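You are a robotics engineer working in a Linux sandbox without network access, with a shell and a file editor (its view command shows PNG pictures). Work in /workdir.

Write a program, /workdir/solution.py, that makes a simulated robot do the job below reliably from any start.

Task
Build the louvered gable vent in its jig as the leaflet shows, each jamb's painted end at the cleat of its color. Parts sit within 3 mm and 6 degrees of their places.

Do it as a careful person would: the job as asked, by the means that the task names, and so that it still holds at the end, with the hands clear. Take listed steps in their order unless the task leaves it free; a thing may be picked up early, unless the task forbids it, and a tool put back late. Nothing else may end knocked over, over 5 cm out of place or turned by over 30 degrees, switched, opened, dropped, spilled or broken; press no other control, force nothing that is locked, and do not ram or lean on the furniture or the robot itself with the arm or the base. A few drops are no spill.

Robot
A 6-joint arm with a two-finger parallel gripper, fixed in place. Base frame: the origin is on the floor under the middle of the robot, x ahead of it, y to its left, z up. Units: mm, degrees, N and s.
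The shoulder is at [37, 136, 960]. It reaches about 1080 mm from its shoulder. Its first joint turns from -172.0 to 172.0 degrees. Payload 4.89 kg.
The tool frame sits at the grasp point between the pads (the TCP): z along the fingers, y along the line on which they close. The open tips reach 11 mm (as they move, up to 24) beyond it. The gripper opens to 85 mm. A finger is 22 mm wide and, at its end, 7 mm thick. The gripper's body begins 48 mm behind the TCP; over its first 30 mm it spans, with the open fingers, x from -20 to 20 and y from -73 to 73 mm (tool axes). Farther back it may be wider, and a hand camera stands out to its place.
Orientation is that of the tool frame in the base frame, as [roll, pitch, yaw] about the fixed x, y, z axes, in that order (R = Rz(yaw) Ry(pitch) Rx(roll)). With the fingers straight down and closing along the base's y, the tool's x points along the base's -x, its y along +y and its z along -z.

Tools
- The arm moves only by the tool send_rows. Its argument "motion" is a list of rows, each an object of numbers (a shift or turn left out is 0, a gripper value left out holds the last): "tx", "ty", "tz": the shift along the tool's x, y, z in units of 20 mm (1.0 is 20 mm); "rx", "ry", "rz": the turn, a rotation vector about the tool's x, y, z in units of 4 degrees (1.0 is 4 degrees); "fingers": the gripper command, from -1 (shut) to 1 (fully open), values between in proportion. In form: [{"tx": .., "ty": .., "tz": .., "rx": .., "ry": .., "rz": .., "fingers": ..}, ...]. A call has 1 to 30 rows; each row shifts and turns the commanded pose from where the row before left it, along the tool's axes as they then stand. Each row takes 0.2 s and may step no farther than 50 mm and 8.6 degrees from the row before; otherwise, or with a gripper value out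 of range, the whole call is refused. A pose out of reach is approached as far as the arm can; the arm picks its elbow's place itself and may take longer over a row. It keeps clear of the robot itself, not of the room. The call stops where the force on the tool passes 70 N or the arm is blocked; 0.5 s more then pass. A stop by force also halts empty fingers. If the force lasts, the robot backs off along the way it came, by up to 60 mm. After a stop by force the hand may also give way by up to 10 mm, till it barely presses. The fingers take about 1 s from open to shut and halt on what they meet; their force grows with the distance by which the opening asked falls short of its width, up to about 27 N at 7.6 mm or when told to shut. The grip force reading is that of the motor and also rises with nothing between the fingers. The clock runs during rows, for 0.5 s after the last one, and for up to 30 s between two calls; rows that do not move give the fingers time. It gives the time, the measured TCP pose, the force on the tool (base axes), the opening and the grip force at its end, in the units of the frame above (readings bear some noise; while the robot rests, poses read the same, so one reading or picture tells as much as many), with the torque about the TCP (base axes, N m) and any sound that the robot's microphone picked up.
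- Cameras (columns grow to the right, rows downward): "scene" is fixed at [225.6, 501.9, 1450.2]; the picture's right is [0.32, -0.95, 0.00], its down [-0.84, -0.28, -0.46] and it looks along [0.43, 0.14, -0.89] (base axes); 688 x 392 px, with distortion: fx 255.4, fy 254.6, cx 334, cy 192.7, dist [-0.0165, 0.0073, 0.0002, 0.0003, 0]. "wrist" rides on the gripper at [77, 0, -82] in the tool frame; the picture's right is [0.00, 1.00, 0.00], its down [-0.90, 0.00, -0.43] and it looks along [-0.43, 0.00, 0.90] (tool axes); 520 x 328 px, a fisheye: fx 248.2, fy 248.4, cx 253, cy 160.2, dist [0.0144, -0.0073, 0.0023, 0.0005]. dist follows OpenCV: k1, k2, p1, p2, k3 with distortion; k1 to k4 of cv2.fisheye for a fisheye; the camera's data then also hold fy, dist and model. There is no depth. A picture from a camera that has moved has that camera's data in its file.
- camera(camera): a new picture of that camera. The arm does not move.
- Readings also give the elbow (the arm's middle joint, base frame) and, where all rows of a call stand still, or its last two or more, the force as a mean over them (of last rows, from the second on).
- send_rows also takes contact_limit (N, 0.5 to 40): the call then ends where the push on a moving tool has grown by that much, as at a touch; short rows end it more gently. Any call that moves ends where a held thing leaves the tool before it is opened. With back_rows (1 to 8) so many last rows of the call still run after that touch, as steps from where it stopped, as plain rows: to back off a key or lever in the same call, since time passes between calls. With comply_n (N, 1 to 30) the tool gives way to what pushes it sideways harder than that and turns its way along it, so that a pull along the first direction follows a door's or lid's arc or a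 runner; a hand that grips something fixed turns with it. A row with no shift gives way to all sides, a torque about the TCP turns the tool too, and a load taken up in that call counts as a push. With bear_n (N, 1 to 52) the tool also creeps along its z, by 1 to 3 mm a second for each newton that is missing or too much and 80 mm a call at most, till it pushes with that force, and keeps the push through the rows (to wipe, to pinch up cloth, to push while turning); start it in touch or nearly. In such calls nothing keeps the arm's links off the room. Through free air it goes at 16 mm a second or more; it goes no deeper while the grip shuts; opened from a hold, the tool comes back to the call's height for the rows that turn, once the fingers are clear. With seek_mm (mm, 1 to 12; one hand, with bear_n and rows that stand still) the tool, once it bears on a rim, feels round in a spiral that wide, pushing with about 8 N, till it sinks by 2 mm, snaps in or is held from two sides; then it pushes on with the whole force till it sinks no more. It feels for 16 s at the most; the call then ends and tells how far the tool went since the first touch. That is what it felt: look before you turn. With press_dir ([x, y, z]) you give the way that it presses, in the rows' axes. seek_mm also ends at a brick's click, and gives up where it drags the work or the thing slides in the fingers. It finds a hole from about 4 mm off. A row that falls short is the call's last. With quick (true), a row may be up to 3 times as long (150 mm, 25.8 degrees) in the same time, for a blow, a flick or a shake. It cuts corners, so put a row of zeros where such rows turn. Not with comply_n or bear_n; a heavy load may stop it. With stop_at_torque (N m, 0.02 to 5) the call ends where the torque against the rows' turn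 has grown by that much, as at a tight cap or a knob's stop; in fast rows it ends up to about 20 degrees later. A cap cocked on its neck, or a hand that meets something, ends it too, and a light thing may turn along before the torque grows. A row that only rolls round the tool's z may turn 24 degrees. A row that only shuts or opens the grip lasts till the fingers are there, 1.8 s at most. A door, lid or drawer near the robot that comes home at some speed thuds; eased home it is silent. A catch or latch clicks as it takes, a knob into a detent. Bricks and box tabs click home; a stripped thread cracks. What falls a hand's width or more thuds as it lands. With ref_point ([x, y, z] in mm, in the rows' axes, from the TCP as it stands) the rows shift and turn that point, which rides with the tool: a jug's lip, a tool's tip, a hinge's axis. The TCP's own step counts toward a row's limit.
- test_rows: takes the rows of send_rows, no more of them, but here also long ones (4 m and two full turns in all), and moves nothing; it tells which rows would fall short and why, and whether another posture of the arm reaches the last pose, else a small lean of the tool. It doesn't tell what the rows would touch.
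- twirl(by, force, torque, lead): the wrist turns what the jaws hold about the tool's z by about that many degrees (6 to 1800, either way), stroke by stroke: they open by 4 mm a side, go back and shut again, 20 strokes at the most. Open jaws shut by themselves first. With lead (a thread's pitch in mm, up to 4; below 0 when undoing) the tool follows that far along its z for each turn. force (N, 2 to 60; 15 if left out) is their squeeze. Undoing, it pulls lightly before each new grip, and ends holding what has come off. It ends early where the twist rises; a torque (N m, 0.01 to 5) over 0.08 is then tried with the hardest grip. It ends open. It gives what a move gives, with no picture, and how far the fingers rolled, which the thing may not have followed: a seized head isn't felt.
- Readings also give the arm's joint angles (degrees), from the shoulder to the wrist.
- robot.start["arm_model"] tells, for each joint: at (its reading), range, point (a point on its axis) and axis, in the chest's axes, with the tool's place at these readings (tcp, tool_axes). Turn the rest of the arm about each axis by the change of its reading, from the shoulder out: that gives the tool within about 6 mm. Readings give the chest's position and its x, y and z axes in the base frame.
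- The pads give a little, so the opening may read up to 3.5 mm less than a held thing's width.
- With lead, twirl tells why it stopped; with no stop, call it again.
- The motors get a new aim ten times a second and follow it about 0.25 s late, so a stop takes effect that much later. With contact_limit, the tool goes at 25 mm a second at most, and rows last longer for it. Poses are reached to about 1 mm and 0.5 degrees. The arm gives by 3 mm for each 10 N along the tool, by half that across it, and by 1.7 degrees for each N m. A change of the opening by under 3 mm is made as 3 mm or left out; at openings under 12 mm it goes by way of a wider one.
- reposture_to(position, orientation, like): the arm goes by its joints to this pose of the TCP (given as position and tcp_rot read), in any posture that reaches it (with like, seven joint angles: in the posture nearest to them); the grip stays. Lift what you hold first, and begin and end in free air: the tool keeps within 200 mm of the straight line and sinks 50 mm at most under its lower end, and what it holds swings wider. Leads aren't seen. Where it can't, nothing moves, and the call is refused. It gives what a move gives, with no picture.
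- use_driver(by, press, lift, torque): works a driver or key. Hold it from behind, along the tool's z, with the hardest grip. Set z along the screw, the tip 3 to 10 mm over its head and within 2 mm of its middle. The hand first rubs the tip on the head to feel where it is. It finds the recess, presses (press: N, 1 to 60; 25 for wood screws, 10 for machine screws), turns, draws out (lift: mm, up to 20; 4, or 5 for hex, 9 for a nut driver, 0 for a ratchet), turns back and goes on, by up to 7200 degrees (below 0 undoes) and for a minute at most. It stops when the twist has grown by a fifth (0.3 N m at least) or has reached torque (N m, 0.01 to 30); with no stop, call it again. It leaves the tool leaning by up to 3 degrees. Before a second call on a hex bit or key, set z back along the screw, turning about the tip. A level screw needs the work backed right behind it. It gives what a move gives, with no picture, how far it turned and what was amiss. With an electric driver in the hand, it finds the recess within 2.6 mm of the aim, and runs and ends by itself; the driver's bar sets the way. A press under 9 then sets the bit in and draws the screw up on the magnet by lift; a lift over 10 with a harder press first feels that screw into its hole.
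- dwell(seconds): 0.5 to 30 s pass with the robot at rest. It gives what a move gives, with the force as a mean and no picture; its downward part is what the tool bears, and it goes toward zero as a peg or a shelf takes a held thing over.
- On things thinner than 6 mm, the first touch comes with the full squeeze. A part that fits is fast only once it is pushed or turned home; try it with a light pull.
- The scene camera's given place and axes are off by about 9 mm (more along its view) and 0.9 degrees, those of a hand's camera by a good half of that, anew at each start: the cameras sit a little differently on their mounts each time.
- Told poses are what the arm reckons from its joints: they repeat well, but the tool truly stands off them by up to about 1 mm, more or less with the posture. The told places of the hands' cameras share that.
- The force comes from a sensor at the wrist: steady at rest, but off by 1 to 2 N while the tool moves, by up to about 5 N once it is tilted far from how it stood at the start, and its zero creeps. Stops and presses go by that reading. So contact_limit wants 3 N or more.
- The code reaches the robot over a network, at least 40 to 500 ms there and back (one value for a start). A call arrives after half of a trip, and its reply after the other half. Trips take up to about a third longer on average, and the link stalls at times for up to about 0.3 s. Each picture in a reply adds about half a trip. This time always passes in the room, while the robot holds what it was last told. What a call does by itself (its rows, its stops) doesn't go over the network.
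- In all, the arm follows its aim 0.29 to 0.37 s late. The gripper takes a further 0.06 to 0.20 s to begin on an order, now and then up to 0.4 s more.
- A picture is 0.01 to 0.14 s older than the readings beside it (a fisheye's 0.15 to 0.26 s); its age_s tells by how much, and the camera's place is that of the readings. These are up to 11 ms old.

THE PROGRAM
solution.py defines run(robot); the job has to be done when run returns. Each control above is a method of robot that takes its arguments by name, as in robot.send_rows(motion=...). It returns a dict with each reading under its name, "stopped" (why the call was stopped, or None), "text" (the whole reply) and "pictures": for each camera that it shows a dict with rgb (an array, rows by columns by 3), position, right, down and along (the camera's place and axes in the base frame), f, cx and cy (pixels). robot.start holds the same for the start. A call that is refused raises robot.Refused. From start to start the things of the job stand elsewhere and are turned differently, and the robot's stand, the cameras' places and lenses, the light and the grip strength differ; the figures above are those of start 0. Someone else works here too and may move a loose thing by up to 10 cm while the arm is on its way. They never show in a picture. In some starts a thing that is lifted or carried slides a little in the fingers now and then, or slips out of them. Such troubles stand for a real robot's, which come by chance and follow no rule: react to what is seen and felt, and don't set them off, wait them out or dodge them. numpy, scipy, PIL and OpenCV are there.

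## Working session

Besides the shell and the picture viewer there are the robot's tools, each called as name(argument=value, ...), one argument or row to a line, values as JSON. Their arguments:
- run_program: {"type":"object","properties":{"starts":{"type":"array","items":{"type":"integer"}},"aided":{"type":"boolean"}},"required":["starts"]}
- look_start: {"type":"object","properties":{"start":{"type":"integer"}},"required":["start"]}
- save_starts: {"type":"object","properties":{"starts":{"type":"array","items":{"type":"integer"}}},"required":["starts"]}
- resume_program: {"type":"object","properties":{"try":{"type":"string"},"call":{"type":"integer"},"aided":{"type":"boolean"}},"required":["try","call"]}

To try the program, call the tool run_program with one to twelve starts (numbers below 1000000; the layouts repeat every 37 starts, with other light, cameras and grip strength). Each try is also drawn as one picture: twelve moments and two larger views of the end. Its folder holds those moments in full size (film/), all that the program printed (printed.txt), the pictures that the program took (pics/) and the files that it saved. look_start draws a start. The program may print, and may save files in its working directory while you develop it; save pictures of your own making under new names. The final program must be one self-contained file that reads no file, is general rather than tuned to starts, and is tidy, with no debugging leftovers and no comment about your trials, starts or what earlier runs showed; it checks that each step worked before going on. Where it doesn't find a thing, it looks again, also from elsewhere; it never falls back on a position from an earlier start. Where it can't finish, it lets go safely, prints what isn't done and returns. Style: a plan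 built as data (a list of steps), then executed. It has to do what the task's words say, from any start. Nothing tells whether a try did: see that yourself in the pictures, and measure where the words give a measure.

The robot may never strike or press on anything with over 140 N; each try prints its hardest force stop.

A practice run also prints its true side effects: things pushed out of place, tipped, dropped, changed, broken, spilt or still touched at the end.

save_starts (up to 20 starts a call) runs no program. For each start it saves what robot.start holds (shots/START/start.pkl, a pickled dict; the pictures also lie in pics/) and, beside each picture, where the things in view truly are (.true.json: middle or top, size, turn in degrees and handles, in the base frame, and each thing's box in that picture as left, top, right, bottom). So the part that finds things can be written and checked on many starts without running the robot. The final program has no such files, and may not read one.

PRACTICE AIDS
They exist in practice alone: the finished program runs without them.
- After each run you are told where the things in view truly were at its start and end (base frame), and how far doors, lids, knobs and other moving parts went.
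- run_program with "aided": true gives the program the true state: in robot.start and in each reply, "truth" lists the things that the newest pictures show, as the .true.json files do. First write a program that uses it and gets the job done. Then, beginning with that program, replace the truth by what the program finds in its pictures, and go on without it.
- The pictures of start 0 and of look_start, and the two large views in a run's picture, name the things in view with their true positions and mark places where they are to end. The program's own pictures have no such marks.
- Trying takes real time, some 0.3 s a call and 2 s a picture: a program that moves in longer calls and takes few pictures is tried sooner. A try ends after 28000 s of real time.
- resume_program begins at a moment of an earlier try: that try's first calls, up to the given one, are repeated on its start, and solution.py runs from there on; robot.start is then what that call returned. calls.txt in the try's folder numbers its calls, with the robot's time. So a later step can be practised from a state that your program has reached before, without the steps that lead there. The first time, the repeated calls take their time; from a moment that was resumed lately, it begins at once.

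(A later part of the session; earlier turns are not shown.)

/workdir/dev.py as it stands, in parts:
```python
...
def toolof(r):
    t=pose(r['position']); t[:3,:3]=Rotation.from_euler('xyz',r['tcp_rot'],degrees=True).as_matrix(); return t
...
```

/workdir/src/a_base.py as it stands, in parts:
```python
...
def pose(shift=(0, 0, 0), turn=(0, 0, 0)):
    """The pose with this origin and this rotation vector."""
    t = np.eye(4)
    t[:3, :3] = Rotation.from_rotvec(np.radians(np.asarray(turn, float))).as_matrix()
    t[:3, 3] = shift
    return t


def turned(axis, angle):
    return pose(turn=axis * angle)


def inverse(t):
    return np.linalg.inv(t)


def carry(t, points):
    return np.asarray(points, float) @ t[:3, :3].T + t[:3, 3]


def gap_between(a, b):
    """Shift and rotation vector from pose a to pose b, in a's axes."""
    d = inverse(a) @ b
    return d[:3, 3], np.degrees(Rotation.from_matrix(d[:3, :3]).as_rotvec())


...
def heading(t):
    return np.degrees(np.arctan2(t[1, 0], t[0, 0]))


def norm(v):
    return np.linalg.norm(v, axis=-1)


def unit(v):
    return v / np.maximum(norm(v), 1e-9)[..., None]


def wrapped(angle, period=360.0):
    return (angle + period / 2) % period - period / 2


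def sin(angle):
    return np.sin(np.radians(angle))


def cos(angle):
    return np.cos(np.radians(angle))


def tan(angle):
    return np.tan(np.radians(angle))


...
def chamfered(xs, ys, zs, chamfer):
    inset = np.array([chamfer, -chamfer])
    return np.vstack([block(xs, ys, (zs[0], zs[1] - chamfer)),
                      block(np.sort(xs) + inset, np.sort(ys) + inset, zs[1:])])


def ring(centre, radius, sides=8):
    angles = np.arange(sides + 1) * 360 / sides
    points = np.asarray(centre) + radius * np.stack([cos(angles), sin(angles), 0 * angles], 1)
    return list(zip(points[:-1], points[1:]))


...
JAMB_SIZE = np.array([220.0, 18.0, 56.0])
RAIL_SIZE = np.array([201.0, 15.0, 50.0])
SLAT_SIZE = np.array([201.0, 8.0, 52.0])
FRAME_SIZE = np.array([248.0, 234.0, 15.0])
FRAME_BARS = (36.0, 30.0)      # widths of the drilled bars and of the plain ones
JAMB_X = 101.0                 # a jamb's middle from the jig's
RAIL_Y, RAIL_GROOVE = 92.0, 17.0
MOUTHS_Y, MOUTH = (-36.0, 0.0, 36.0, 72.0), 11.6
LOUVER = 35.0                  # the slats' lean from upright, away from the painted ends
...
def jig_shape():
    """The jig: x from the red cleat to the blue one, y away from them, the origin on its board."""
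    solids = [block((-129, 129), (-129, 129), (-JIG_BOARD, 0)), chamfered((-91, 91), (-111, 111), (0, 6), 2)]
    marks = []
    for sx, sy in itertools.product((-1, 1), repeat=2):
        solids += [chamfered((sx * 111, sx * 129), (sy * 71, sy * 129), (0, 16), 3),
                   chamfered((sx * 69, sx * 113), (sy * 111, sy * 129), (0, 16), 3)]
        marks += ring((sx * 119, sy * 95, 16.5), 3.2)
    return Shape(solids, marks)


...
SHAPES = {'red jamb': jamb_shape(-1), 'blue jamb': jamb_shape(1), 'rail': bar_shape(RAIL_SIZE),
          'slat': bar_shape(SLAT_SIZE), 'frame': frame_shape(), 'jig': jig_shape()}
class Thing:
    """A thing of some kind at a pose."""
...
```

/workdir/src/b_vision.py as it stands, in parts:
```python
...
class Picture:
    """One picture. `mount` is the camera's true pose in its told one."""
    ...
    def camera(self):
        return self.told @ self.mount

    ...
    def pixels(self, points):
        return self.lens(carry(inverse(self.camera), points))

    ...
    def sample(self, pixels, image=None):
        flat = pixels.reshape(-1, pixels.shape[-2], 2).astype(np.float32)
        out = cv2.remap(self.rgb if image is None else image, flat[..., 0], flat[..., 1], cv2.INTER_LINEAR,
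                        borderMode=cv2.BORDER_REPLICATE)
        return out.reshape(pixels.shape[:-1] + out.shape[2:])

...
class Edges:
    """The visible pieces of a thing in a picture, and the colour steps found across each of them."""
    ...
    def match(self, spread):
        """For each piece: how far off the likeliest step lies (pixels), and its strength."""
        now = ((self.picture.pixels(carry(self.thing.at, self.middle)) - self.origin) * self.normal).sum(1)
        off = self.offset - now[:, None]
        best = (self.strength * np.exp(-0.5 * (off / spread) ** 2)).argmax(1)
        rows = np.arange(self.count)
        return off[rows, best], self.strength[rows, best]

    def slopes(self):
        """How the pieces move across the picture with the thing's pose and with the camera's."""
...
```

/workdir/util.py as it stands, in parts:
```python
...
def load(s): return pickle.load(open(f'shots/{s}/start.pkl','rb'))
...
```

View /workdir/v/a.png

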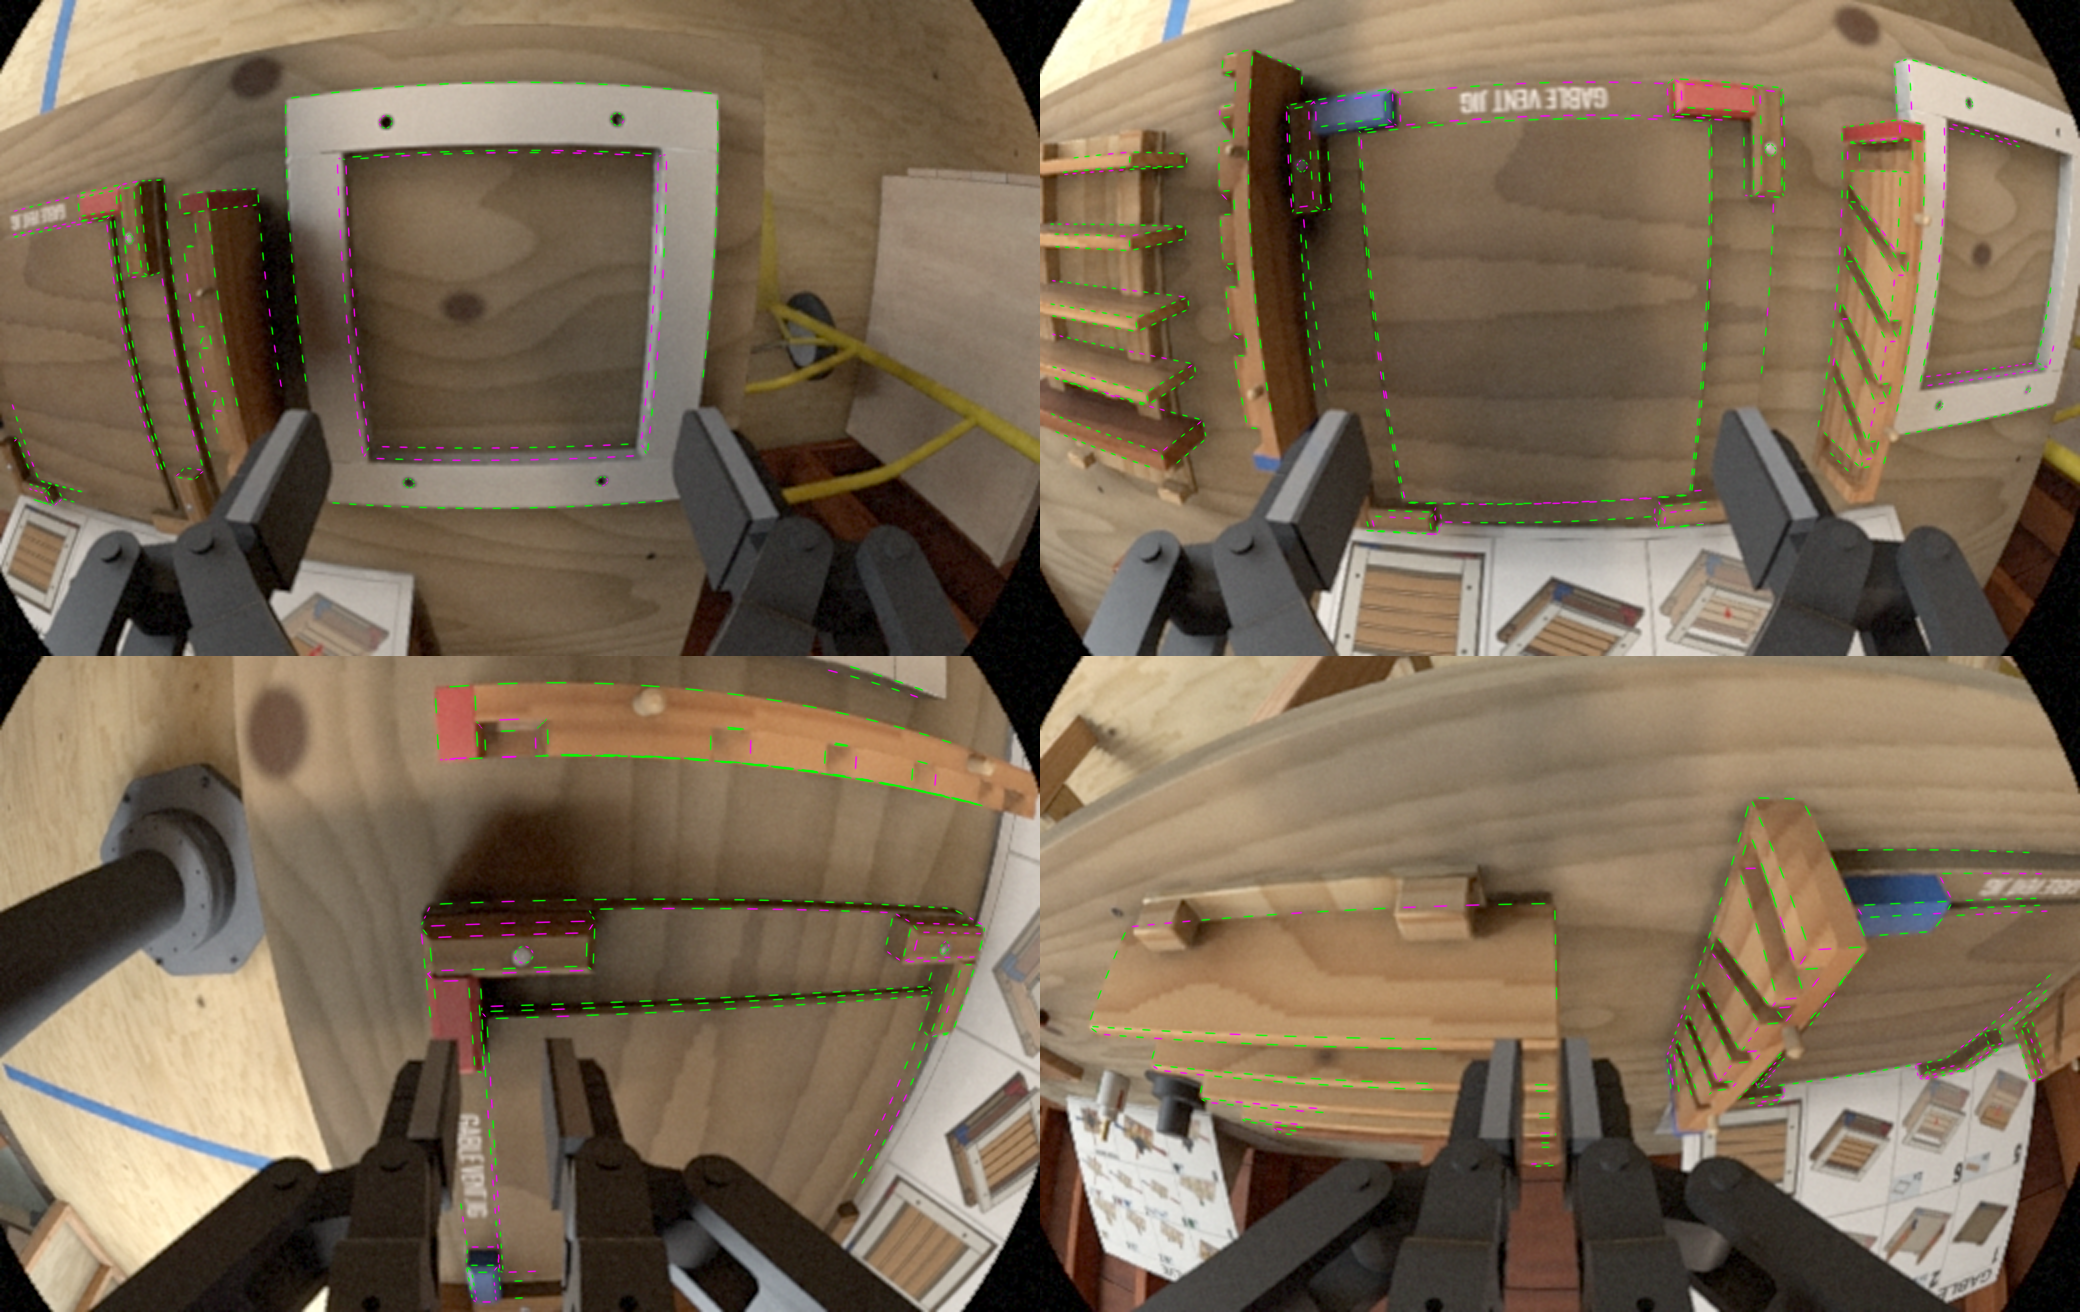

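```bash
cd /workdir; sed -i 's/^FRAME_BARS = .*/FRAME_BARS = (39.0, 32.0)      # widths of the drilled bars and of the plain ones/' src/a_base.py; cat > t2.py <<'E'
from dev import *
h=np.load('runs/006_start0/shots.pkl.h.npy'); mount=pose(h[:3],h[3:])
S=pickle.load(open('runs/006_start0/shots.pkl','rb'))
P=[Picture(s['pictures']['wrist'],mount,toolof(s['read']),s['read']['finger_gap']) for s in S]
N=np.mean([np.r_[gap_between(p.tool,p.told)] for p in P],0)
for s in pickle.load(open('runs/005_start0/shots.pkl','rb')):
    p=Picture(s['pictures']['wrist'],mount); P.append(Picture(s['pictures']['wrist'],mount,p.told@inverse(pose(N[:3],N[3:])),85))
T=[t for t in map(from_truth,json.load(open('shots/0/pics/000_scene.true.json'))['things']) if t]
T.append(Thing('jig',pose((520.3,580.1,752),Z*-40.6)))
for it in range(2):
    q=fit(P,[([t],[5,5,5,.02,.02,2]) for t in T],reach=4,mount_slack=[5,5,5,1,1,1],jitter=[.4,.4,.4,.07,.07,.07])
print(np.r_[gap_between(np.eye(4),mount)])
for t in T: print(t.kind,t.at[:3,3],round(heading(t.at),2),np.degrees(t.at[:2,2]),np.array(q[t]))
for p,t in zip(P,fit.told): p.told=t
for kind in SHAPES:
    keys={};rows=[]
    for t in T:
        if t.kind!=kind: continue
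        for p in P:
            e=Edges(p,t,T,4)
            if not e.count: continue
            off,st=e.match(2.0); J,_=e.slopes()
            for i,o,s,w,j in zip(e.index,off,st,e.weight,J):
                a,b=t.shape.pieces[i]; c=np.abs(a-b)<1e-6
                if s<.025 or w<.3: continue
                r={}
                if c.sum()==2:
                  for k in np.flatnonzero(c):
                    sym=k<2 and not 'jamb' in kind
                    key=('xyz'[k],round(abs(a[k]) if sym else a[k],1)); r[keys.setdefault(key,len(keys))]=j[k]*(np.sign(a[k]) if sym else 1)
                elif c[2]:
                    m=(a+b)/2; cen=np.sign(m)*((119,95,0) if kind=='jig' else (105.5,60,0)); d=m-cen; d[2]=0
                    r={keys.setdefault(('ring x',0),len(keys)):j[0]*np.sign(m[0]),keys.setdefault(('ring y',0),len(keys)):j[1]*np.sign(m[1]),keys.setdefault(('ring r',0),len(keys)):j[:3]@unit(d),keys.setdefault(('ring z',0),len(keys)):j[2]}
                else:
                    m=(a+b)/2; top=m[0]+(28-m[2])*tan(LOUVER); sd=int(np.sign(wrapped(top,36)))
                    r={keys.setdefault(('wall',sd),len(keys)):j[0],keys.setdefault(('slope',0),len(keys)):j[0]*(m[2]-28)/50,keys.setdefault(('y',round(m[1],1)),len(keys)):j[1]}
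                rows.append((r,o))
    A=np.zeros((len(rows),len(keys)));y=np.array([o for _,o in rows])
    for i,(r,_) in enumerate(rows):
        for k,v in r.items(): A[i,k]=v
    w=np.ones(len(y))
    for _ in range(15):
        H=(A.T*w)@A+.3*np.eye(len(keys)); x=np.linalg.solve(H,(A.T*w)@y); w=1/(1+((y-A@x)/.35)**2)
    sd=np.sqrt(np.diag(np.linalg.inv(H)))*.4
    print(kind,'; '.join(f'{k[0]} {k[1]}>{k[1]+x[i]:.2f}({sd[i]:.2f})' for k,i in sorted(keys.items())))
E
python3 t2.py
```

```text
[ 1.19  1.68  3.48 -0.    0.21  0.47]
red jamb [370.96 702.38 768.  ] 49.82 [-0.03 -0.02] [   0.81 1540.23]
blue jamb [602.98 450.99 767.88] -134.35 [-0.05  0.03] [   0.81 1294.54]
slat [676.89 277.83 771.44] -48.72 [ 0.01 -0.  ] [  0.8 419.2]
slat [711.31 308.4  771.23] -48.76 [ 0. -0.] [  0.87 359.93]
slat [746.01 338.93 771.34] -48.74 [-0.01 -0.01] [  0.81 360.01]
slat [780.64 369.43 771.42] -48.73 [-0.02 -0.01] [  0.76 326.98]
rail [815.37 399.98 769.46] -48.64 [-0.   -0.02] [  0.75 281.47]
rail [867.09 543.01 764.65] -35.2 [ 0. -0.] [  0.77 342.53]
frame [234.2  775.88 747.94] -130.93 [-0.01 -0.03] [   0.74 1464.94]
jig [520.39 580.75 751.27] -40.69 [0.12 0.06] [   0.66 3319.39]
red jamb slope 0>0.16(0.14); wall -1>0.30(0.10); wall 1>0.79(0.08); x -110.0>-109.95(0.05); x -100.5>-100.61(0.06); x -83.5>-84.29(0.07); x -65.2>-64.98(0.22); x -41.8>-41.93(0.12); x -30.2>-32.28(0.29); x -29.2>-29.07(0.21); x -5.8>-5.86(0.12); x 5.8>4.15(0.16); x 6.8>7.15(0.21); x 30.2>30.13(0.13); x 41.8>40.30(0.19); x 42.8>42.74(0.34); x 66.2>66.15(0.15); x 77.8>75.82(0.31); x 83.5>84.25(0.10); x 100.5>99.87(0.09); x 110.0>110.09(0.11); y -9.0>-9.03(0.02); y 0.0>-0.18(0.06); y 9.0>9.19(0.03); z -28.0>-27.42(0.08); z -22.0>-21.84(0.13); z 28.0>27.94(0.04)
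blue jamb slope 0>0.09(0.13); wall -1>0.28(0.09); wall 1>0.76(0.07); x -110.0>-110.22(0.08); x -100.5>-101.11(0.07); x -83.5>-84.40(0.11); x -65.2>-64.60(0.60); x -41.8>-41.86(0.17); x -30.2>-29.98(0.14); x -29.2>-29.07(0.31); x -5.8>-5.86(0.13); x 5.8>5.97(0.12); x 6.8>6.91(0.20); x 30.2>30.24(0.12); x 31.2>31.06(0.71); x 41.8>41.73(0.12); x 42.8>43.05(0.21); x 66.2>66.26(0.13); x 77.8>78.13(0.13); x 83.5>84.35(0.09); x 100.5>100.10(0.09); x 110.0>110.03(0.06); y -9.0>-9.25(0.03); y 0.0>0.49(0.05); y 9.0>9.14(0.02); z -28.0>-27.11(0.08); z -22.0>-22.23(0.12); z 28.0>27.99(0.03)
rail x 100.5>100.45(0.05); y 7.5>7.17(0.04); z -25.0>-25.04(0.07); z 25.0>24.72(0.05)
slat x 100.5>100.50(0.03); y 4.0>3.94(0.01); z -26.0>-25.11(0.07); z 26.0>25.91(0.03)
frame ring r 0>-0.01(0.10); ring x 0>0.02(0.28); ring y 0>-0.01(0.26); ring z 0>-0.01(0.65); x 85.0>86.04(0.06); x 124.0>124.28(0.03); y 85.0>84.37(0.04); y 117.0>117.22(0.03); z -7.5>-7.23(0.07); z 7.5>7.19(0.04)
jig ring r 0>-0.03(0.06); ring x 0>-0.11(0.10); ring y 0>0.59(0.08); ring z 0>0.73(0.21); slope 0>0.25(0.67); wall -1>-1.15(0.22); wall 1>0.50(0.20); x 69.0>70.05(0.04); x 72.0>72.85(0.08); x 89.0>89.75(0.04); x 91.0>91.34(0.09); x 110.0>111.04(0.09); x 111.0>110.55(0.04); x 114.0>113.78(0.05); x 126.0>125.26(0.05); x 129.0>128.86(0.04); y -127.5>-127.06(0.10); y -112.5>-111.77(0.18); y -110.0>-110.20(0.27); y -72.5>-72.45(0.17); y 71.0>70.38(0.05); y 72.5>70.98(0.19); y 74.0>73.40(0.10); y 109.0>108.72(0.05); y 111.0>110.79(0.04); y 112.5>111.57(0.24); y 114.0>113.88(0.04); y 126.0>125.71(0.05); y 127.5>127.24(0.16); y 129.0>128.98(0.03); z -12.0>-12.13(0.12); z 0.0>0.60(0.05); z 4.0>4.05(0.09); z 6.0>6.28(0.05); z 13.0>12.85(0.05); z 16.0>16.20(0.05)
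```

```bash
cd /workdir; python3 - <<'E'
s=open('src/a_base.py').read()
s=s.replace("FRAME_BARS = (39.0, 32.0) ","FRAME_BARS = (38.0, 32.6) ")
s=s.replace("RAIL_SIZE = np.array([201.0, 15.0, 50.0])","RAIL_SIZE = np.array([201.0, 14.6, 50.0])")
s=s.replace("FRAME_SIZE = np.array([248.0, 234.0, 15.0])","FRAME_SIZE = np.array([248.4, 234.4, 14.6])")
s=s.replace("FRAME_BARS = (38.0, 32.6) ","FRAME_BARS = (38.2, 32.8) ")
s=s.replace("RAIL_Y, RAIL_GROOVE = 92.0, 17.0","RAIL_Y, RAIL_GROOVE = 92.3, 16.1")
s=s.replace("72.0), 11.6","72.0), 11.8")
s=s.replace("chamfered((-91, 91), (-111, 111), (0, 6), 2)]","chamfered((-91.4, 91.4), (-110.6, 110.6), (0, 6), 1.8)]")
s=s.replace("chamfered((sx * 111, sx * 129), (sy * 71, sy * 129), (0, 16), 3)","chamfered((sx * 110.7, sx * 128.7), (sy * 70.4, sy * 128.8), (0, 16), 3)")
s=s.replace("chamfered((sx * 69, sx * 113), (sy * 111, sy * 129), (0, 16), 3)","chamfered((sx * 70, sx * 114), (sy * 110.8, sy * 128.8), (0, 16), 3)")
s=s.replace("ring((sx * 119, sy * 95, 16.5), 3.2)","ring((sx * 119, sy * 95.6, 17), 3.2)")
open('src/a_base.py','w').write(s)
E
cat > src/c_arm.py <<'E'


# ---------------------------------------------------------------- the arm

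DOWN = turned(X, 180)          # fingers down, the camera on the +x side
FULL_OPENING = 85.0
ROLL_LIMIT = 172.0


def tool_pose(reading):
    t = pose(reading['position'])
    t[:3, :3] = Rotation.from_euler('xyz', reading['tcp_rot'], degrees=True).as_matrix()
    return t


class Arm:
    """Moves the tool along straight ways and knows how far it reaches."""

    def __init__(self, robot):
        self.robot, self.reading = robot, robot.start
        self.command = self.at
        self.lag = np.eye(4)       # the command in the axes of the pose that it brings about
        self.mount = np.eye(4)
        model = robot.start['arm_model']
        point, axis = np.array(model['point']) + robot.start['chest position'], np.array(model['axis'])
        tcp = np.add(model['tcp'], robot.start['chest position'])
        flat = point - np.outer(point @ axis[1], axis[1])
        self.hub = np.array([*point[0, :2], point[1, 2]])
        self.span = norm(flat[3] - flat[1]) + norm(flat[4] - flat[3])
        self.aside = (point[5] - point[0]) @ axis[1]
        self.crank = abs((point[6] - point[5]) @ axis[5])
        self.hand_length = (tcp - point[5]) @ axis[6]

    @property
    def at(self):
        return tool_pose(self.reading)

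    @property
    def aim(self):
        return self.command @ inverse(self.lag)

    @property
    def opening(self):
        return self.reading['finger_gap']

    def posture(self, tool):
        """Reach to spare (mm) and the last joint's angle at this pose of the tool."""
        x, z = tool[:3, 0], tool[:3, 2]
        wrist = tool[:3, 3] - self.hand_length * z - self.hub
        swing = np.arctan2(wrist[1], wrist[0]) - np.arcsin(min(1, self.aside / norm(wrist[:2])))
        across = np.array([-np.sin(swing), np.cos(swing), 0])
        crank = unit(np.cross(z, across))
        spare = self.span - norm(wrist - self.aside * across - self.crank * crank)
        return spare, np.degrees(np.arctan2(np.cross(x, crank) @ z, -x @ crank))

    def reaches(self, tool, spare=6.0):
        left, roll = self.posture(tool)
        return left >= spare and abs(roll) <= ROLL_LIMIT

    def drawn_in(self, tool, spare=10.0):
        """The pose, shifted towards the robot till it is within reach."""
        tool = tool.copy()
        while self.posture(tool)[0] < spare:
            tool[:2, 3] -= 4 * unit(tool[:2, 3] - self.hub[:2])
        return tool

    def way(self, start, end, step):
        """Poses from start to end, with the last joint turning within its range."""
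        roll = self.posture(start)[1], self.posture(end)[1]
        tilt = np.cross(start[:3, 2], end[:3, 2])
        tilt = unit(tilt) * np.degrees(np.arctan2(norm(tilt), start[:3, 2] @ end[:3, 2]))
        shift = end[:3, 3] - start[:3, 3]
        turn = norm(gap_between(start, end)[1]) if abs(roll[1] - roll[0]) < 90 else abs(roll[1] - roll[0]) + 60
        count = int(max(np.ceil(norm(shift) / step), np.ceil(turn / min(6.0, step / 2)), 1))
        poses = []
        for share in np.arange(1, count + 1) / count:
            t = pose(turn=tilt * share) @ start
            t[:3, 3] = start[:3, 3] + shift * share
            poses.append(t @ turned(Z, wrapped(roll[0] + (roll[1] - roll[0]) * share - self.posture(t)[1])))
        return poses

    def send(self, poses, openings=None, rest=0, **limits):
        """Runs through the poses, a row each. Returns why it was stopped, or None."""
        commands = [p @ self.lag for p in list(poses) + [poses[-1]] * rest]
        for first in range(0, len(commands), 30):
            rows = []
            for i, command in enumerate(commands[first:first + 30], first):
                shift, turn = gap_between(self.command, command)
                row = dict(zip(('tx', 'ty', 'tz', 'rx', 'ry', 'rz'), map(float, [*shift / 20, *turn / 4])))
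                if openings is not None:
                    opening = openings[min(i, len(openings) - 1)]
                    row['fingers'] = float(np.clip(2 * opening / FULL_OPENING - 1, -1, 1))
                rows.append(row)
                self.command = command
            self.reading = self.robot.send_rows(motion=rows, **limits)
            if self.reading['stopped']:
                self.command, self.lag = self.at, np.eye(4)
                return self.reading['stopped']
        return None

    def move(self, *targets, step=35.0, opening=None, rest=1, **limits):
        poses, start = [], self.aim
        for target in targets:
            poses += self.way(start, target, step)
            start = target
        return self.send(poses, None if opening is None else [opening], rest, **limits)

    def trim(self, target):
        """Takes out what the arm misses the target by. For free air only."""
        for _ in range(4):
            shift, turn = gap_between(self.at, target)
            if norm(shift) < 0.3 and norm(turn) < 0.13:
                return
            self.lag = inverse(self.at) @ self.command
            self.move(target, step=8)

    def grip(self, opening):
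        self.send([self.aim], [opening], rest=1)

    def look(self, camera='wrist'):
        data = self.robot.camera(camera=camera)['pictures'][camera]
        if camera == 'wrist':
            return Picture(data, self.mount, self.at, self.opening)
        return Picture(data, np.eye(4))
E
cat > build.py <<'E'
import sys,glob
src=''.join(open(f).read() for f in sorted(glob.glob('/workdir/src/*.py')))
if len(sys.argv)>1:
    for f in sys.argv[1:]: src+='\n\n'+open(f).read()
else:
    src=''.join(l for l in src.splitlines(True) if '# DEV' not in l)
open('/workdir/solution.py','w').write(src)
E
cat > x_rec.py <<'E'
import pickle, time
np.set_printoptions(precision=2,suppress=True,linewidth=200)
class Rec:
    def __init__(s,r): s.r=r; s.start=r.start; s.Refused=r.Refused; s.log=[('start',{},r.start)]
    def __getattr__(s,n):
        def f(**k):
            o=getattr(s.r,n)(**k); s.log.append((n,k,o)); return o
        return f
    def save(s): pickle.dump(s.log,open('log.pkl','wb'))
E
cat > x_survey.py <<'E'
def unproject(p,uv,z):
    # dev only
    P=p.eye+p.camera[:3,2]*(z-p.eye[2])/p.camera[2,2]
    for _ in range(25):
        u=p.pixels(P); J=np.stack([p.pixels(P+e)-u for e in (X,Y)],1); d=np.linalg.solve(J,uv-u); P[:2]+=d*min(1,200/norm(d))
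    return P
def coarse_jig(p):
    a=p.data['rgb'].astype(float)+6
    red=(a[...,0]/a[...,1]>1.9)&(a[...,1]/a[...,2]<1.2)&(a[...,0]>50); blue=(a[...,2]/a[...,0]>1.35)&(a[...,2]>35)
    def blobs(m):
        n,l,st,c=cv2.connectedComponentsWithStats(m.astype(np.uint8)); o=[]
        for i in range(1,n):
            if st[i,4]>8:
                try: o.append(unproject(p,c[i],764))
                except Exception: pass
        return o
    best=None; B=blobs(blue)
    for r in blobs(red):
        for b in B:
            d=norm(r-b)
            if abs(d-181)<18:
                q=(r+b)/2+np.linspace(-35,35,30)[:,None]*(b-r)/d-Z*12; ey=np.cross(Z,(b-r)/d)
                val=lambda o:p.sample(p.pixels(q+ey*o)).min(1).mean()
                sc=max(val(o) for o in (-3,0,3))/max(val(15),val(-15))
                if best is None or sc>best[0]: best=(sc,(r+b)/2+ey*120,np.degrees(np.arctan2(*(b-r)[1::-1])))
    return pose((*best[1][:2],752),Z*best[2])
SURVEY=[(-330,-120,90,0),(-430,-10,0,0),(-230,-10,180,0),(-100,0,0,0),(0,-120,90,0),(130,30,180,0),(200,60,0,0),(330,-100,90,-10),(420,40,180,0)]
def run(robot):
    robot=Rec(robot); arm=Arm(robot)
    print(arm.hub,arm.span,arm.aside,arm.crank,arm.hand_length)
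    jig=coarse_jig(Picture(robot.start['pictures']['scene'],np.eye(4)))
    for x,y,az,tilt in SURVEY:
        t=jig@pose((x,y,290),Z*(az+180))@DOWN@turned(Y,tilt)@pose((-77.8,0,81.8))
        t=arm.drawn_in(t,20)
        arm.move(t,rest=2); e=np.r_[gap_between(t,arm.at)]
        print(np.array(arm.posture(t)),arm.reading['joint angles'],e,arm.reading['stopped'])
        arm.look()
    for k in range(3):
        arm.lag=inverse(arm.at)@arm.command; arm.move(t,step=8); print(np.r_[gap_between(t,arm.at)])
    robot.save()
E
python3 build.py x_rec.py x_survey.py
python3 - <<'E'
from dev import *
J=json.load(open('jigs.json')); D={}
for s,(x,y,a) in J.items():
    j=inverse(pose((x,y,0),Z*a))
    for t in json.load(open(f'shots/{s}/pics/000_scene.true.json'))['things']:
        D.setdefault(t['name']+str(t['foot_top_z'][0]),[]).append([*carry(j,t['centre'])[:2],wrapped(t['yaw']-a,180)])
for k,v in D.items(): print(k,len(v),np.min(v,0),np.max(v,0))
E
```

```text
red tipped jamb740.0 37 [-197.58 -157.05  -89.59] [-50.85  64.58  12.99]
blue tipped jamb740.0 37 [ -1.12 -88.49 -89.41] [204.97 184.2   87.41]
louver slat746.0 148 [ 233.1  -178.39  -23.5 ] [410.16 103.15  23.41]
thick frame rail746.0 55 [232.31  26.96 -17.53] [397.59 193.64  23.41]
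thick frame rail740.0 19 [  43.49 -162.07  -46.53] [412.84 279.86  34.23]
face frame740.0 37 [-364.27  -54.14  -89.84] [-264.84  122.84   83.93]
slat stand740.0 14 [233.61 -63.45 -17.53] [366.99  32.18  12.07]
red test cap740.0 6 [ 638.49 -164.94   89.05] [ 662.71 -123.8    89.99]
red supply tail740.0 2 [ 706.98 -105.11   89.44] [707.18 -71.54  89.99]
bonnet nut740.0 2 [ 752.87 -155.3    -0.56] [ 753.82 -122.48   -0.01]
```

run_program(
  starts=[2,33,35],
  aided=true,
)

```text
start 2: the program ran to its end; ended at 71 s after 24 calls; force stops 0; side effects: none; picture: runs/007_start2/film.png
truly, at the start (base frame, mm): red tipped jamb middle [497.0, 627.0, 773.0], turned -47.0 degrees; blue tipped jamb middle [821.0, 522.0, 773.0], turned -146.0 degrees; louver slat middle [703.0, 207.0, 772.0], turned -42.0 degrees; louver slat middle [734.0, 241.0, 772.0], turned -42.0 degrees; louver slat middle [765.0, 275.0, 772.0], turned -42.0 degrees; louver slat middle [796.0, 309.0, 772.0], turned -42.0 degrees; thick frame rail middle [826.0, 343.0, 771.0], turned -42.0 degrees; thick frame rail middle [995.0, 375.0, 765.0], turned -44.0 degrees; face frame middle [405.0, 804.0, 747.0], turned -130.0 degrees
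truly, at the end (base frame, mm): red tipped jamb middle [497.0, 627.0, 773.0], turned -47.0 degrees; blue tipped jamb middle [821.0, 522.0, 773.0], turned -146.0 degrees; louver slat middle [703.0, 207.0, 772.0], turned -42.0 degrees; louver slat middle [734.0, 241.0, 772.0], turned -42.0 degrees; louver slat middle [765.0, 275.0, 772.0], turned -42.0 degrees; louver slat middle [796.0, 309.0, 772.0], turned -42.0 degrees; thick frame rail middle [826.0, 343.0, 771.0], turned -42.0 degrees; thick frame rail middle [995.0, 375.0, 765.0], turned -44.0 degrees; face frame middle [405.0, 804.0, 747.0], turned -130.0 degrees; slat stand middle [780.0, 292.0, 751.0], turned -42.0 degrees; plaster guard middle [1131.0, 132.0, 768.0], turned -46.0 degrees; red test cap middle [965.0, -42.0, 752.0], turned -136.0 degrees; red supply tail middle [1046.0, -38.0, 748.0], turned -136.0 degrees; valve cartridge middle [1188.0, 42.0, 780.0], turned -46.0 degrees; leaflet middle [907.0, 712.0, 873.0], turned -45.0 degrees
[ 60.1   0.  960. ] 817.0821350228499 133.98135 100.08831000000002 241.9772
solution.py:563: RuntimeWarning: divide by zero encountered in scalar divide
  u=p.pixels(P); J=np.stack([p.pixels(P+e)-u for e in (X,Y)],1); d=np.linalg.solve(J,uv-u); P[:2]+=d*min(1,200/norm(d))
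[125.79  13.33] [57.9, 38.8, 0.0, 64.4, 103.0, 89.8, 13.3] [ 0.13 -0.11  0.6  -0.1   0.2   0.  ] None
[ 89.13 104.37] [58.9, 44.8, 0.0, 53.9, 98.6, 89.8, 104.3] [-0.02  0.19  0.7   0.2   0.2   0.  ] None
[105.4  -78.82] [55.7, 42.1, 0.0, 58.7, 100.6, 90.0, -78.9] [ 0.94 -0.29  0.7  -0.2  -0.    0.  ] None
[145.49  79.16] [33.7, 35.8, 0.0, 69.3, 105.0, 89.9, 78.9] [-0.74  0.11  0.2   0.1   0.1  -0.2 ] None
[184.88 -13.32] [31.2, 30.1, 0.0, 78.6, 108.8, 90.0, -13.2] [-0.75 -1.17  0.5   0.   -0.1   0.1 ] None
[ 113.08 -105.88] [28.7, 41.0, 0.0, 60.6, 101.4, 90.1, -105.9] [ 0.88 -0.54  0.6  -0.2  -0.    0.  ] None
[34.33 60.08] [14.7, 56.3, 0.0, 32.6, 88.9, 90.1, 60.2] [-0.92  0.38 -0.2   0.1  -0.1   0.1 ] None
[111.24 -36.99] [7.2, 41.5, 0.0, 60.1, 109.5, 84.0, -37.1] [-0.62 -0.82  0.06 -0.02  0.1  -0.09] None
[  27.66 -124.32] [10.2, 58.1, 0.0, 29.2, 87.4, 89.9, -124.7] [ 1.72 -0.18 -0.3   0.1  -0.1  -0.3 ] None
[-0.75 -0.09  0.1   0.1  -0.1   0.3 ]
[ 0.17  0.25  0.1  -0.1   0.4   0.3 ]
[ 0.24  0.32  0.1   0.1  -0.1  -0.2 ]

start 33: the program ran to its end; ended at 72 s after 24 calls; force stops 0; side effects: none; picture: runs/007_start33/film.png
truly, at the start (base frame, mm): red tipped jamb middle [497.0, 719.0, 773.0], turned -44.0 degrees; blue tipped jamb middle [769.0, 575.0, 773.0], turned -30.0 degrees; louver slat middle [812.0, 336.0, 772.0], turned -43.0 degrees; louver slat middle [844.0, 369.0, 772.0], turned -43.0 degrees; louver slat middle [875.0, 403.0, 772.0], turned -43.0 degrees; louver slat middle [907.0, 436.0, 772.0], turned -43.0 degrees; thick frame rail middle [637.0, 387.0, 765.0], turned 148.0 degrees; thick frame rail middle [970.0, 503.0, 771.0], turned -43.0 degrees; face frame middle [340.0, 798.0, 747.0], turned 57.0 degrees
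truly, at the end (base frame, mm): red tipped jamb middle [497.0, 719.0, 773.0], turned -44.0 degrees; blue tipped jamb middle [769.0, 575.0, 773.0], turned -30.0 degrees; louver slat middle [812.0, 336.0, 772.0], turned -43.0 degrees; louver slat middle [844.0, 369.0, 772.0], turned -43.0 degrees; louver slat middle [875.0, 403.0, 772.0], turned -43.0 degrees; louver slat middle [907.0, 436.0, 772.0], turned -43.0 degrees; thick frame rail middle [637.0, 387.0, 765.0], turned 148.0 degrees; thick frame rail middle [970.0, 503.0, 771.0], turned -43.0 degrees; face frame middle [340.0, 798.0, 747.0], turned 57.0 degrees; slat stand middle [891.0, 419.0, 751.0], turned -43.0 degrees; plaster guard middle [1164.0, 276.0, 768.0], turned -40.0 degrees; red test cap middle [1015.0, 87.0, 752.0], turned -130.0 degrees; red supply tail middle [1095.0, 98.0, 748.0], turned -130.0 degrees
[ 59.8  -0.1 959.9] 816.9962885864471 133.92846 100.01094000000005 242.05586999999997
solution.py:563: RuntimeWarning: divide by zero encountered in scalar divide
  u=p.pixels(P); J=np.stack([p.pixels(P+e)-u for e in (X,Y)],1); d=np.linalg.solve(J,uv-u); P[:2]+=d*min(1,200/norm(d))
[45.28 11.85] [61.9, 53.1, 0.0, 38.8, 92.1, 90.1, 12.1] [ 0.38  0.61  0.2   0.1  -0.2   0.11] None
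[ 20.18 102.72] [62.8, 59.9, 0.0, 26.0, 85.9, 90.0, 102.5] [ 0.72 -0.4   0.1  -0.1   0.   -0.29] None
[ 23.41 -80.05] [60.0, 59.2, 0.0, 27.1, 86.2, 89.9, -80.1] [-0.27 -0.3  -0.2  -0.2  -0.    0.01] None
[58.46 80.31] [40.3, 50.5, 0.0, 43.7, 94.2, 89.8, 80.0] [ 0.33  0.64  0.3  -0.1   0.2  -0.29] None
[ 98.42 -11.82] [38.2, 43.1, 0.0, 57.0, 100.2, 89.9, -11.9] [-0.67  0.6   0.2  -0.   -0.1  -0.09] None
[  26.03 -104.25] [35.8, 58.8, 0.0, 28.0, 86.6, 90.1, -104.2] [-0.15 -1.23  0.   -0.2   0.1   0.01] None
[20.88 62.16] [22.2, 60.4, 0.0, 24.8, 85.1, 89.9, 62.1] [-0.12  1.5   0.3   0.1   0.2  -0.09] None
[ 32.42 -33.28] [16.4, 56.9, 0.0, 32.1, 97.5, 84.6, -33.2] [-1.27 -0.63 -0.43  0.2  -0.1   0.01] None
[  20.47 -121.92] [18.1, 60.1, 0.0, 25.3, 85.6, 90.1, -121.9] [-0.08 -1.38 -0.8   0.1   0.1  -0.09] None
[ 0.4  -0.34  0.4   0.1   0.1  -0.09]
[ 0.26  0.43 -0.2  -0.1  -0.3  -0.09]
[-0.33 -0.12 -0.1  -0.    0.1   0.41]

start 35: the program ran to its end; ended at 66 s after 24 calls; force stops 0; side effects: none; picture: runs/007_start35/film.png
truly, at the start (base frame, mm): red tipped jamb middle [563.0, 688.0, 773.0], turned 126.0 degrees; blue tipped jamb middle [768.0, 427.0, 773.0], turned -39.0 degrees; louver slat middle [744.0, 220.0, 772.0], turned -53.0 degrees; louver slat middle [781.0, 247.0, 772.0], turned -53.0 degrees; louver slat middle [818.0, 275.0, 772.0], turned -53.0 degrees; louver slat middle [854.0, 303.0, 772.0], turned -53.0 degrees; thick frame rail middle [891.0, 330.0, 771.0], turned -53.0 degrees; thick frame rail middle [1012.0, 482.0, 765.0], turned 87.0 degrees; face frame middle [379.0, 761.0, 747.0], turned -45.0 degrees
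truly, at the end (base frame, mm): red tipped jamb middle [563.0, 688.0, 773.0], turned 126.0 degrees; blue tipped jamb middle [768.0, 427.0, 773.0], turned -39.0 degrees; louver slat middle [744.0, 220.0, 772.0], turned -53.0 degrees; louver slat middle [781.0, 247.0, 772.0], turned -53.0 degrees; louver slat middle [818.0, 275.0, 772.0], turned -53.0 degrees; louver slat middle [854.0, 303.0, 772.0], turned -53.0 degrees; thick frame rail middle [891.0, 330.0, 771.0], turned -53.0 degrees; thick frame rail middle [1012.0, 482.0, 765.0], turned 87.0 degrees; face frame middle [379.0, 761.0, 747.0], turned -45.0 degrees; slat stand middle [836.0, 289.0, 751.0], turned -53.0 degrees; plaster guard middle [1155.0, 150.0, 768.0], turned -47.0 degrees; red test cap middle [985.0, -20.0, 752.0], turned -137.0 degrees; red supply tail middle [1066.0, -19.0, 748.0], turned -137.0 degrees
[ 60.1   0.  959.9] 816.9605555006722 134.02188 99.98210000000006 241.98846999999998
solution.py:563: RuntimeWarning: divide by zero encountered in scalar divide
  u=p.pixels(P); J=np.stack([p.pixels(P+e)-u for e in (X,Y)],1); d=np.linalg.solve(J,uv-u); P[:2]+=d*min(1,200/norm(d))
[56.24 14.64] [58.2, 50.9, 0.0, 42.9, 93.7, 90.1, 15.0] [0.72 0.05 0.2  0.1  0.1  0.33] None
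[ 23.08 105.49] [59.0, 59.2, 0.0, 27.2, 86.2, 89.9, 105.5] [-0.44 -0.15  0.2   0.2   0.1   0.03] None
[ 35.96 -77.37] [56.1, 55.4, 0.0, 34.5, 89.9, 89.7, -77.5] [ 0.04  0.44  0.4  -0.1  -0.2  -0.07] None
[83.71 82.49] [36.1, 45.8, 0.0, 52.0, 97.6, 90.0, 82.4] [ 0.41 -0.2   0.1   0.3  -0.   -0.07] None
[124.47  -9.61] [33.9, 38.8, 0.0, 64.4, 103.4, 89.8, -9.5] [-0.07 -0.18  0.1  -0.1  -0.2   0.23] None
[  54.29 -102.34] [31.2, 51.4, 0.0, 42.0, 93.4, 90.2, -102.4] [ 0.03  0.06  0.3   0.    0.2  -0.07] None
[21.34 63.7 ] [17.1, 59.7, 0.0, 26.4, 86.0, 89.7, 63.6] [-0.56 -0.28  0.2  -0.1   0.3   0.03] None
[ 69.79 -32.28] [10.8, 48.4, 0.0, 48.0, 105.0, 84.6, -32.1] [ 0.26 -0.02  0.31  0.02 -0.1   0.12] None
[  22.6  -120.57] [12.9, 59.3, 0.0, 27.0, 86.2, 90.1, -120.7] [ 0.32  0.52  0.1  -0.1   0.1  -0.07] None
[-0.12 -0.17  0.2  -0.1   0.   -0.07]
[-0.05 -0.1   0.1   0.3  -0.3  -0.07]
[ 0.16 -0.04  0.   -0.1  -0.    0.43]
```

```bash
cd /workdir; cat > x_t.py <<'E'
def run(robot):
    robot=Rec(robot); arm=Arm(robot)
    t=pose((500,560,900),Z*-40)@DOWN
    arm.move(t,rest=0)
    def show(n): print(n,np.r_[gap_between(t,arm.at)],arm.reading['joint angles'],arm.reading['force'],arm.reading['ft_torque'],arm.reading['time'])
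    show('moved')
    for k in range(4): arm.reading=robot.dwell(seconds=.5); show('dwell')
    p=arm.look(); print('cam',np.r_[gap_between(arm.at,p.told)])
    for k in range(2): arm.move(t,rest=0); show('zero')
    for ax in (Z,):
        for a in (.1,.2,.3,.4,.5,.6,.5,.4,.3,.2,.1,0): arm.move(t@turned(ax,a),rest=0); show(f'rz {a}')
    p=arm.look(); print('cam',np.r_[gap_between(arm.at,p.told)])
    for a in (.2,.4,.6,.4,.2,0): arm.move(t@turned(Y,a),rest=0); show(f'ry {a}')
    for a in (.3,.6,.9,1.2,.9,.6,.3,0): arm.move(t@pose((a,0,0)),rest=0); show(f'x {a}')
    p=arm.look(); print('cam',np.r_[gap_between(arm.at,p.told)])
    for a in (5,10,15,20,25,30): arm.move(t@pose((0,0,a)),rest=0,step=2); show(f'z {a}')
    for g in (40,20,14,10,30): arm.grip(g); print(g,arm.opening,arm.reading['finger_force'],arm.reading['time'])
    robot.save()
E
python3 build.py x_rec.py x_t.py
```

```text
(no output)
```

run_program(
  starts=[0],
  aided=true,
)

```text
start 0: the program ran to its end; ended at 63 s after 47 calls; force stops 0; side effects: none; picture: runs/008_start0/film.png
truly, at the start (base frame, mm): red tipped jamb middle [371.0, 702.0, 773.0], turned -40.0 degrees; blue tipped jamb middle [603.0, 451.0, 773.0], turned 136.0 degrees; louver slat middle [677.0, 279.0, 772.0], turned -49.0 degrees; louver slat middle [711.0, 309.0, 772.0], turned -49.0 degrees; louver slat middle [746.0, 340.0, 772.0], turned -49.0 degrees; louver slat middle [780.0, 370.0, 772.0], turned -49.0 degrees; thick frame rail middle [815.0, 400.0, 771.0], turned -49.0 degrees; thick frame rail middle [866.0, 542.0, 765.0], turned -35.0 degrees; face frame middle [235.0, 776.0, 747.0], turned -131.0 degrees; slat stand middle [763.0, 355.0, 751.0], turned -49.0 degrees
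truly, at the end (base frame, mm): red tipped jamb middle [371.0, 702.0, 773.0], turned -40.0 degrees; blue tipped jamb middle [603.0, 451.0, 773.0], turned 136.0 degrees; louver slat middle [677.0, 279.0, 772.0], turned -49.0 degrees; louver slat middle [711.0, 309.0, 772.0], turned -49.0 degrees; louver slat middle [746.0, 340.0, 772.0], turned -49.0 degrees; louver slat middle [780.0, 370.0, 772.0], turned -49.0 degrees; thick frame rail middle [815.0, 400.0, 771.0], turned -49.0 degrees; thick frame rail middle [866.0, 542.0, 765.0], turned -35.0 degrees; face frame middle [235.0, 776.0, 747.0], turned -131.0 degrees; leaflet middle [633.0, 802.0, 873.0], turned -45.0 degrees; slat stand middle [763.0, 355.0, 751.0], turned -49.0 degrees
[0.0, -0.2, 0.3] [0.01, -0.02, 0.0] 30.7
ry 0.6 [-0.3  -0.66  1.    0.    0.7  -0.1 ] [41.3, 35.3, 0.0, 79.8, 115.2, 90.7, -98.8] [0.0, -0.6, 0.3] [0.06, -0.01, 0.02] 31.9
ry 0.4 [-0.22 -0.73  1.    0.    0.7  -0.1 ] [41.3, 35.3, 0.0, 79.8, 115.2, 90.7, -98.8] [0.0, -0.8, 0.1] [0.09, -0.01, 0.02] 33.0
ry 0.2 [-0.   -0.78  1.   -0.1   0.   -0.1 ] [41.0, 35.3, 0.0, 79.7, 114.9, 90.0, -99.0] [-0.1, -0.5, -0.1] [0.05, -0.01, 0.01] 34.2
ry 0 [-0.08 -0.72  1.   -0.1   0.   -0.1 ] [41.0, 35.3, 0.0, 79.7, 114.9, 90.1, -99.0] [0.0, -0.2, 0.1] [0.02, 0.0, 0.01] 35.4
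x 0.3 [-0.08 -0.72  1.   -0.1   0.   -0.1 ] [41.0, 35.3, 0.0, 79.7, 114.9, 90.1, -99.0] [0.0, -0.4, 0.1] [0.05, 0.0, 0.01] 36.5
x 0.6 [ 0.52 -0.31  1.   -0.2   0.   -0.1 ] [41.0, 35.3, 0.0, 79.8, 114.9, 90.1, -99.1] [-0.5, -0.4, 0.3] [0.05, -0.06, 0.0] 37.6
x 0.9 [ 0.32 -0.4   1.1  -0.2   0.   -0.1 ] [41.0, 35.3, 0.0, 79.8, 114.9, 90.1, -99.1] [-0.2, -0.2, 0.3] [0.02, -0.02, 0.01] 38.7
x 1.2 [ 0.32 -0.4   1.   -0.2   0.   -0.1 ] [41.0, 35.3, 0.0, 79.8, 114.9, 90.1, -99.1] [-0.1, -0.2, 0.0] [0.03, -0.01, 0.0] 39.9
x 0.9 [ 0.32 -0.4   1.   -0.2   0.   -0.1 ] [41.0, 35.3, 0.0, 79.8, 114.9, 90.1, -99.1] [0.0, -0.4, 0.1] [0.05, 0.0, 0.01] 41.0
x 0.6 [ 0.32 -0.4   1.   -0.2   0.   -0.1 ] [41.0, 35.3, 0.0, 79.8, 114.9, 90.1, -99.1] [-0.8, -0.4, 0.3] [0.05, -0.12, 0.0] 42.2
x 0.3 [ 0.32 -0.4   1.   -0.2   0.   -0.1 ] [41.0, 35.3, 0.0, 79.8, 114.9, 90.1, -99.1] [-0.2, 0.2, 0.3] [-0.03, -0.02, 0.0] 43.3
x 0 [ 0.32 -0.4   1.   -0.2   0.   -0.1 ] [41.0, 35.3, 0.0, 79.8, 114.9, 90.1, -99.1] [-0.1, -0.3, 0.2] [0.05, -0.03, 0.01] 44.4
cam [ 77.82   0.13 -81.6  -19.94 -20.02  88.35]
z 5 [-0.43 -0.82  6.7  -0.2   0.   -0.1 ] [41.1, 35.7, 0.0, 80.0, 115.5, 90.1, -99.0] [-0.4, -0.3, 0.6] [0.04, -0.06, 0.01] 46.3
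z 10 [-0.27 -0.95 11.6  -0.2   0.   -0.1 ] [41.1, 35.9, 0.0, 80.3, 116.1, 90.1, -99.0] [-0.3, -0.4, 0.5] [0.06, -0.03, 0.02] 47.9
z 15 [-0.2  -1.01 16.3  -0.2   0.   -0.1 ] [41.1, 36.2, 0.0, 80.6, 116.7, 90.1, -99.0] [0.0, -0.2, 0.4] [0.02, 0.0, 0.01] 49.4
z 20 [-0.27 -0.95 21.7  -0.1   0.   -0.1 ] [41.1, 36.6, 0.0, 80.9, 117.3, 90.1, -99.0] [0.0, -0.6, 0.5] [0.08, 0.0, 0.02] 51.0
z 25 [-0.41 -0.96 26.4  -0.1   0.   -0.1 ] [41.1, 36.9, 0.0, 81.1, 117.9, 90.1, -99.0] [0.0, -0.6, 0.3] [0.07, 0.02, 0.04] 52.6
z 30 [-0.26 -1.09 32.1  -0.2   0.   -0.1 ] [41.0, 37.3, 0.0, 81.4, 118.5, 90.1, -99.0] [0.1, 0.0, 0.7] [0.01, 0.02, 0.01] 54.1
40 39.9 0.0 56.2
20 19.9 0.0 58.0
14 14.1 0.2 59.5
10 10.1 0.1 61.1
30 30.0 0.0 62.8
```

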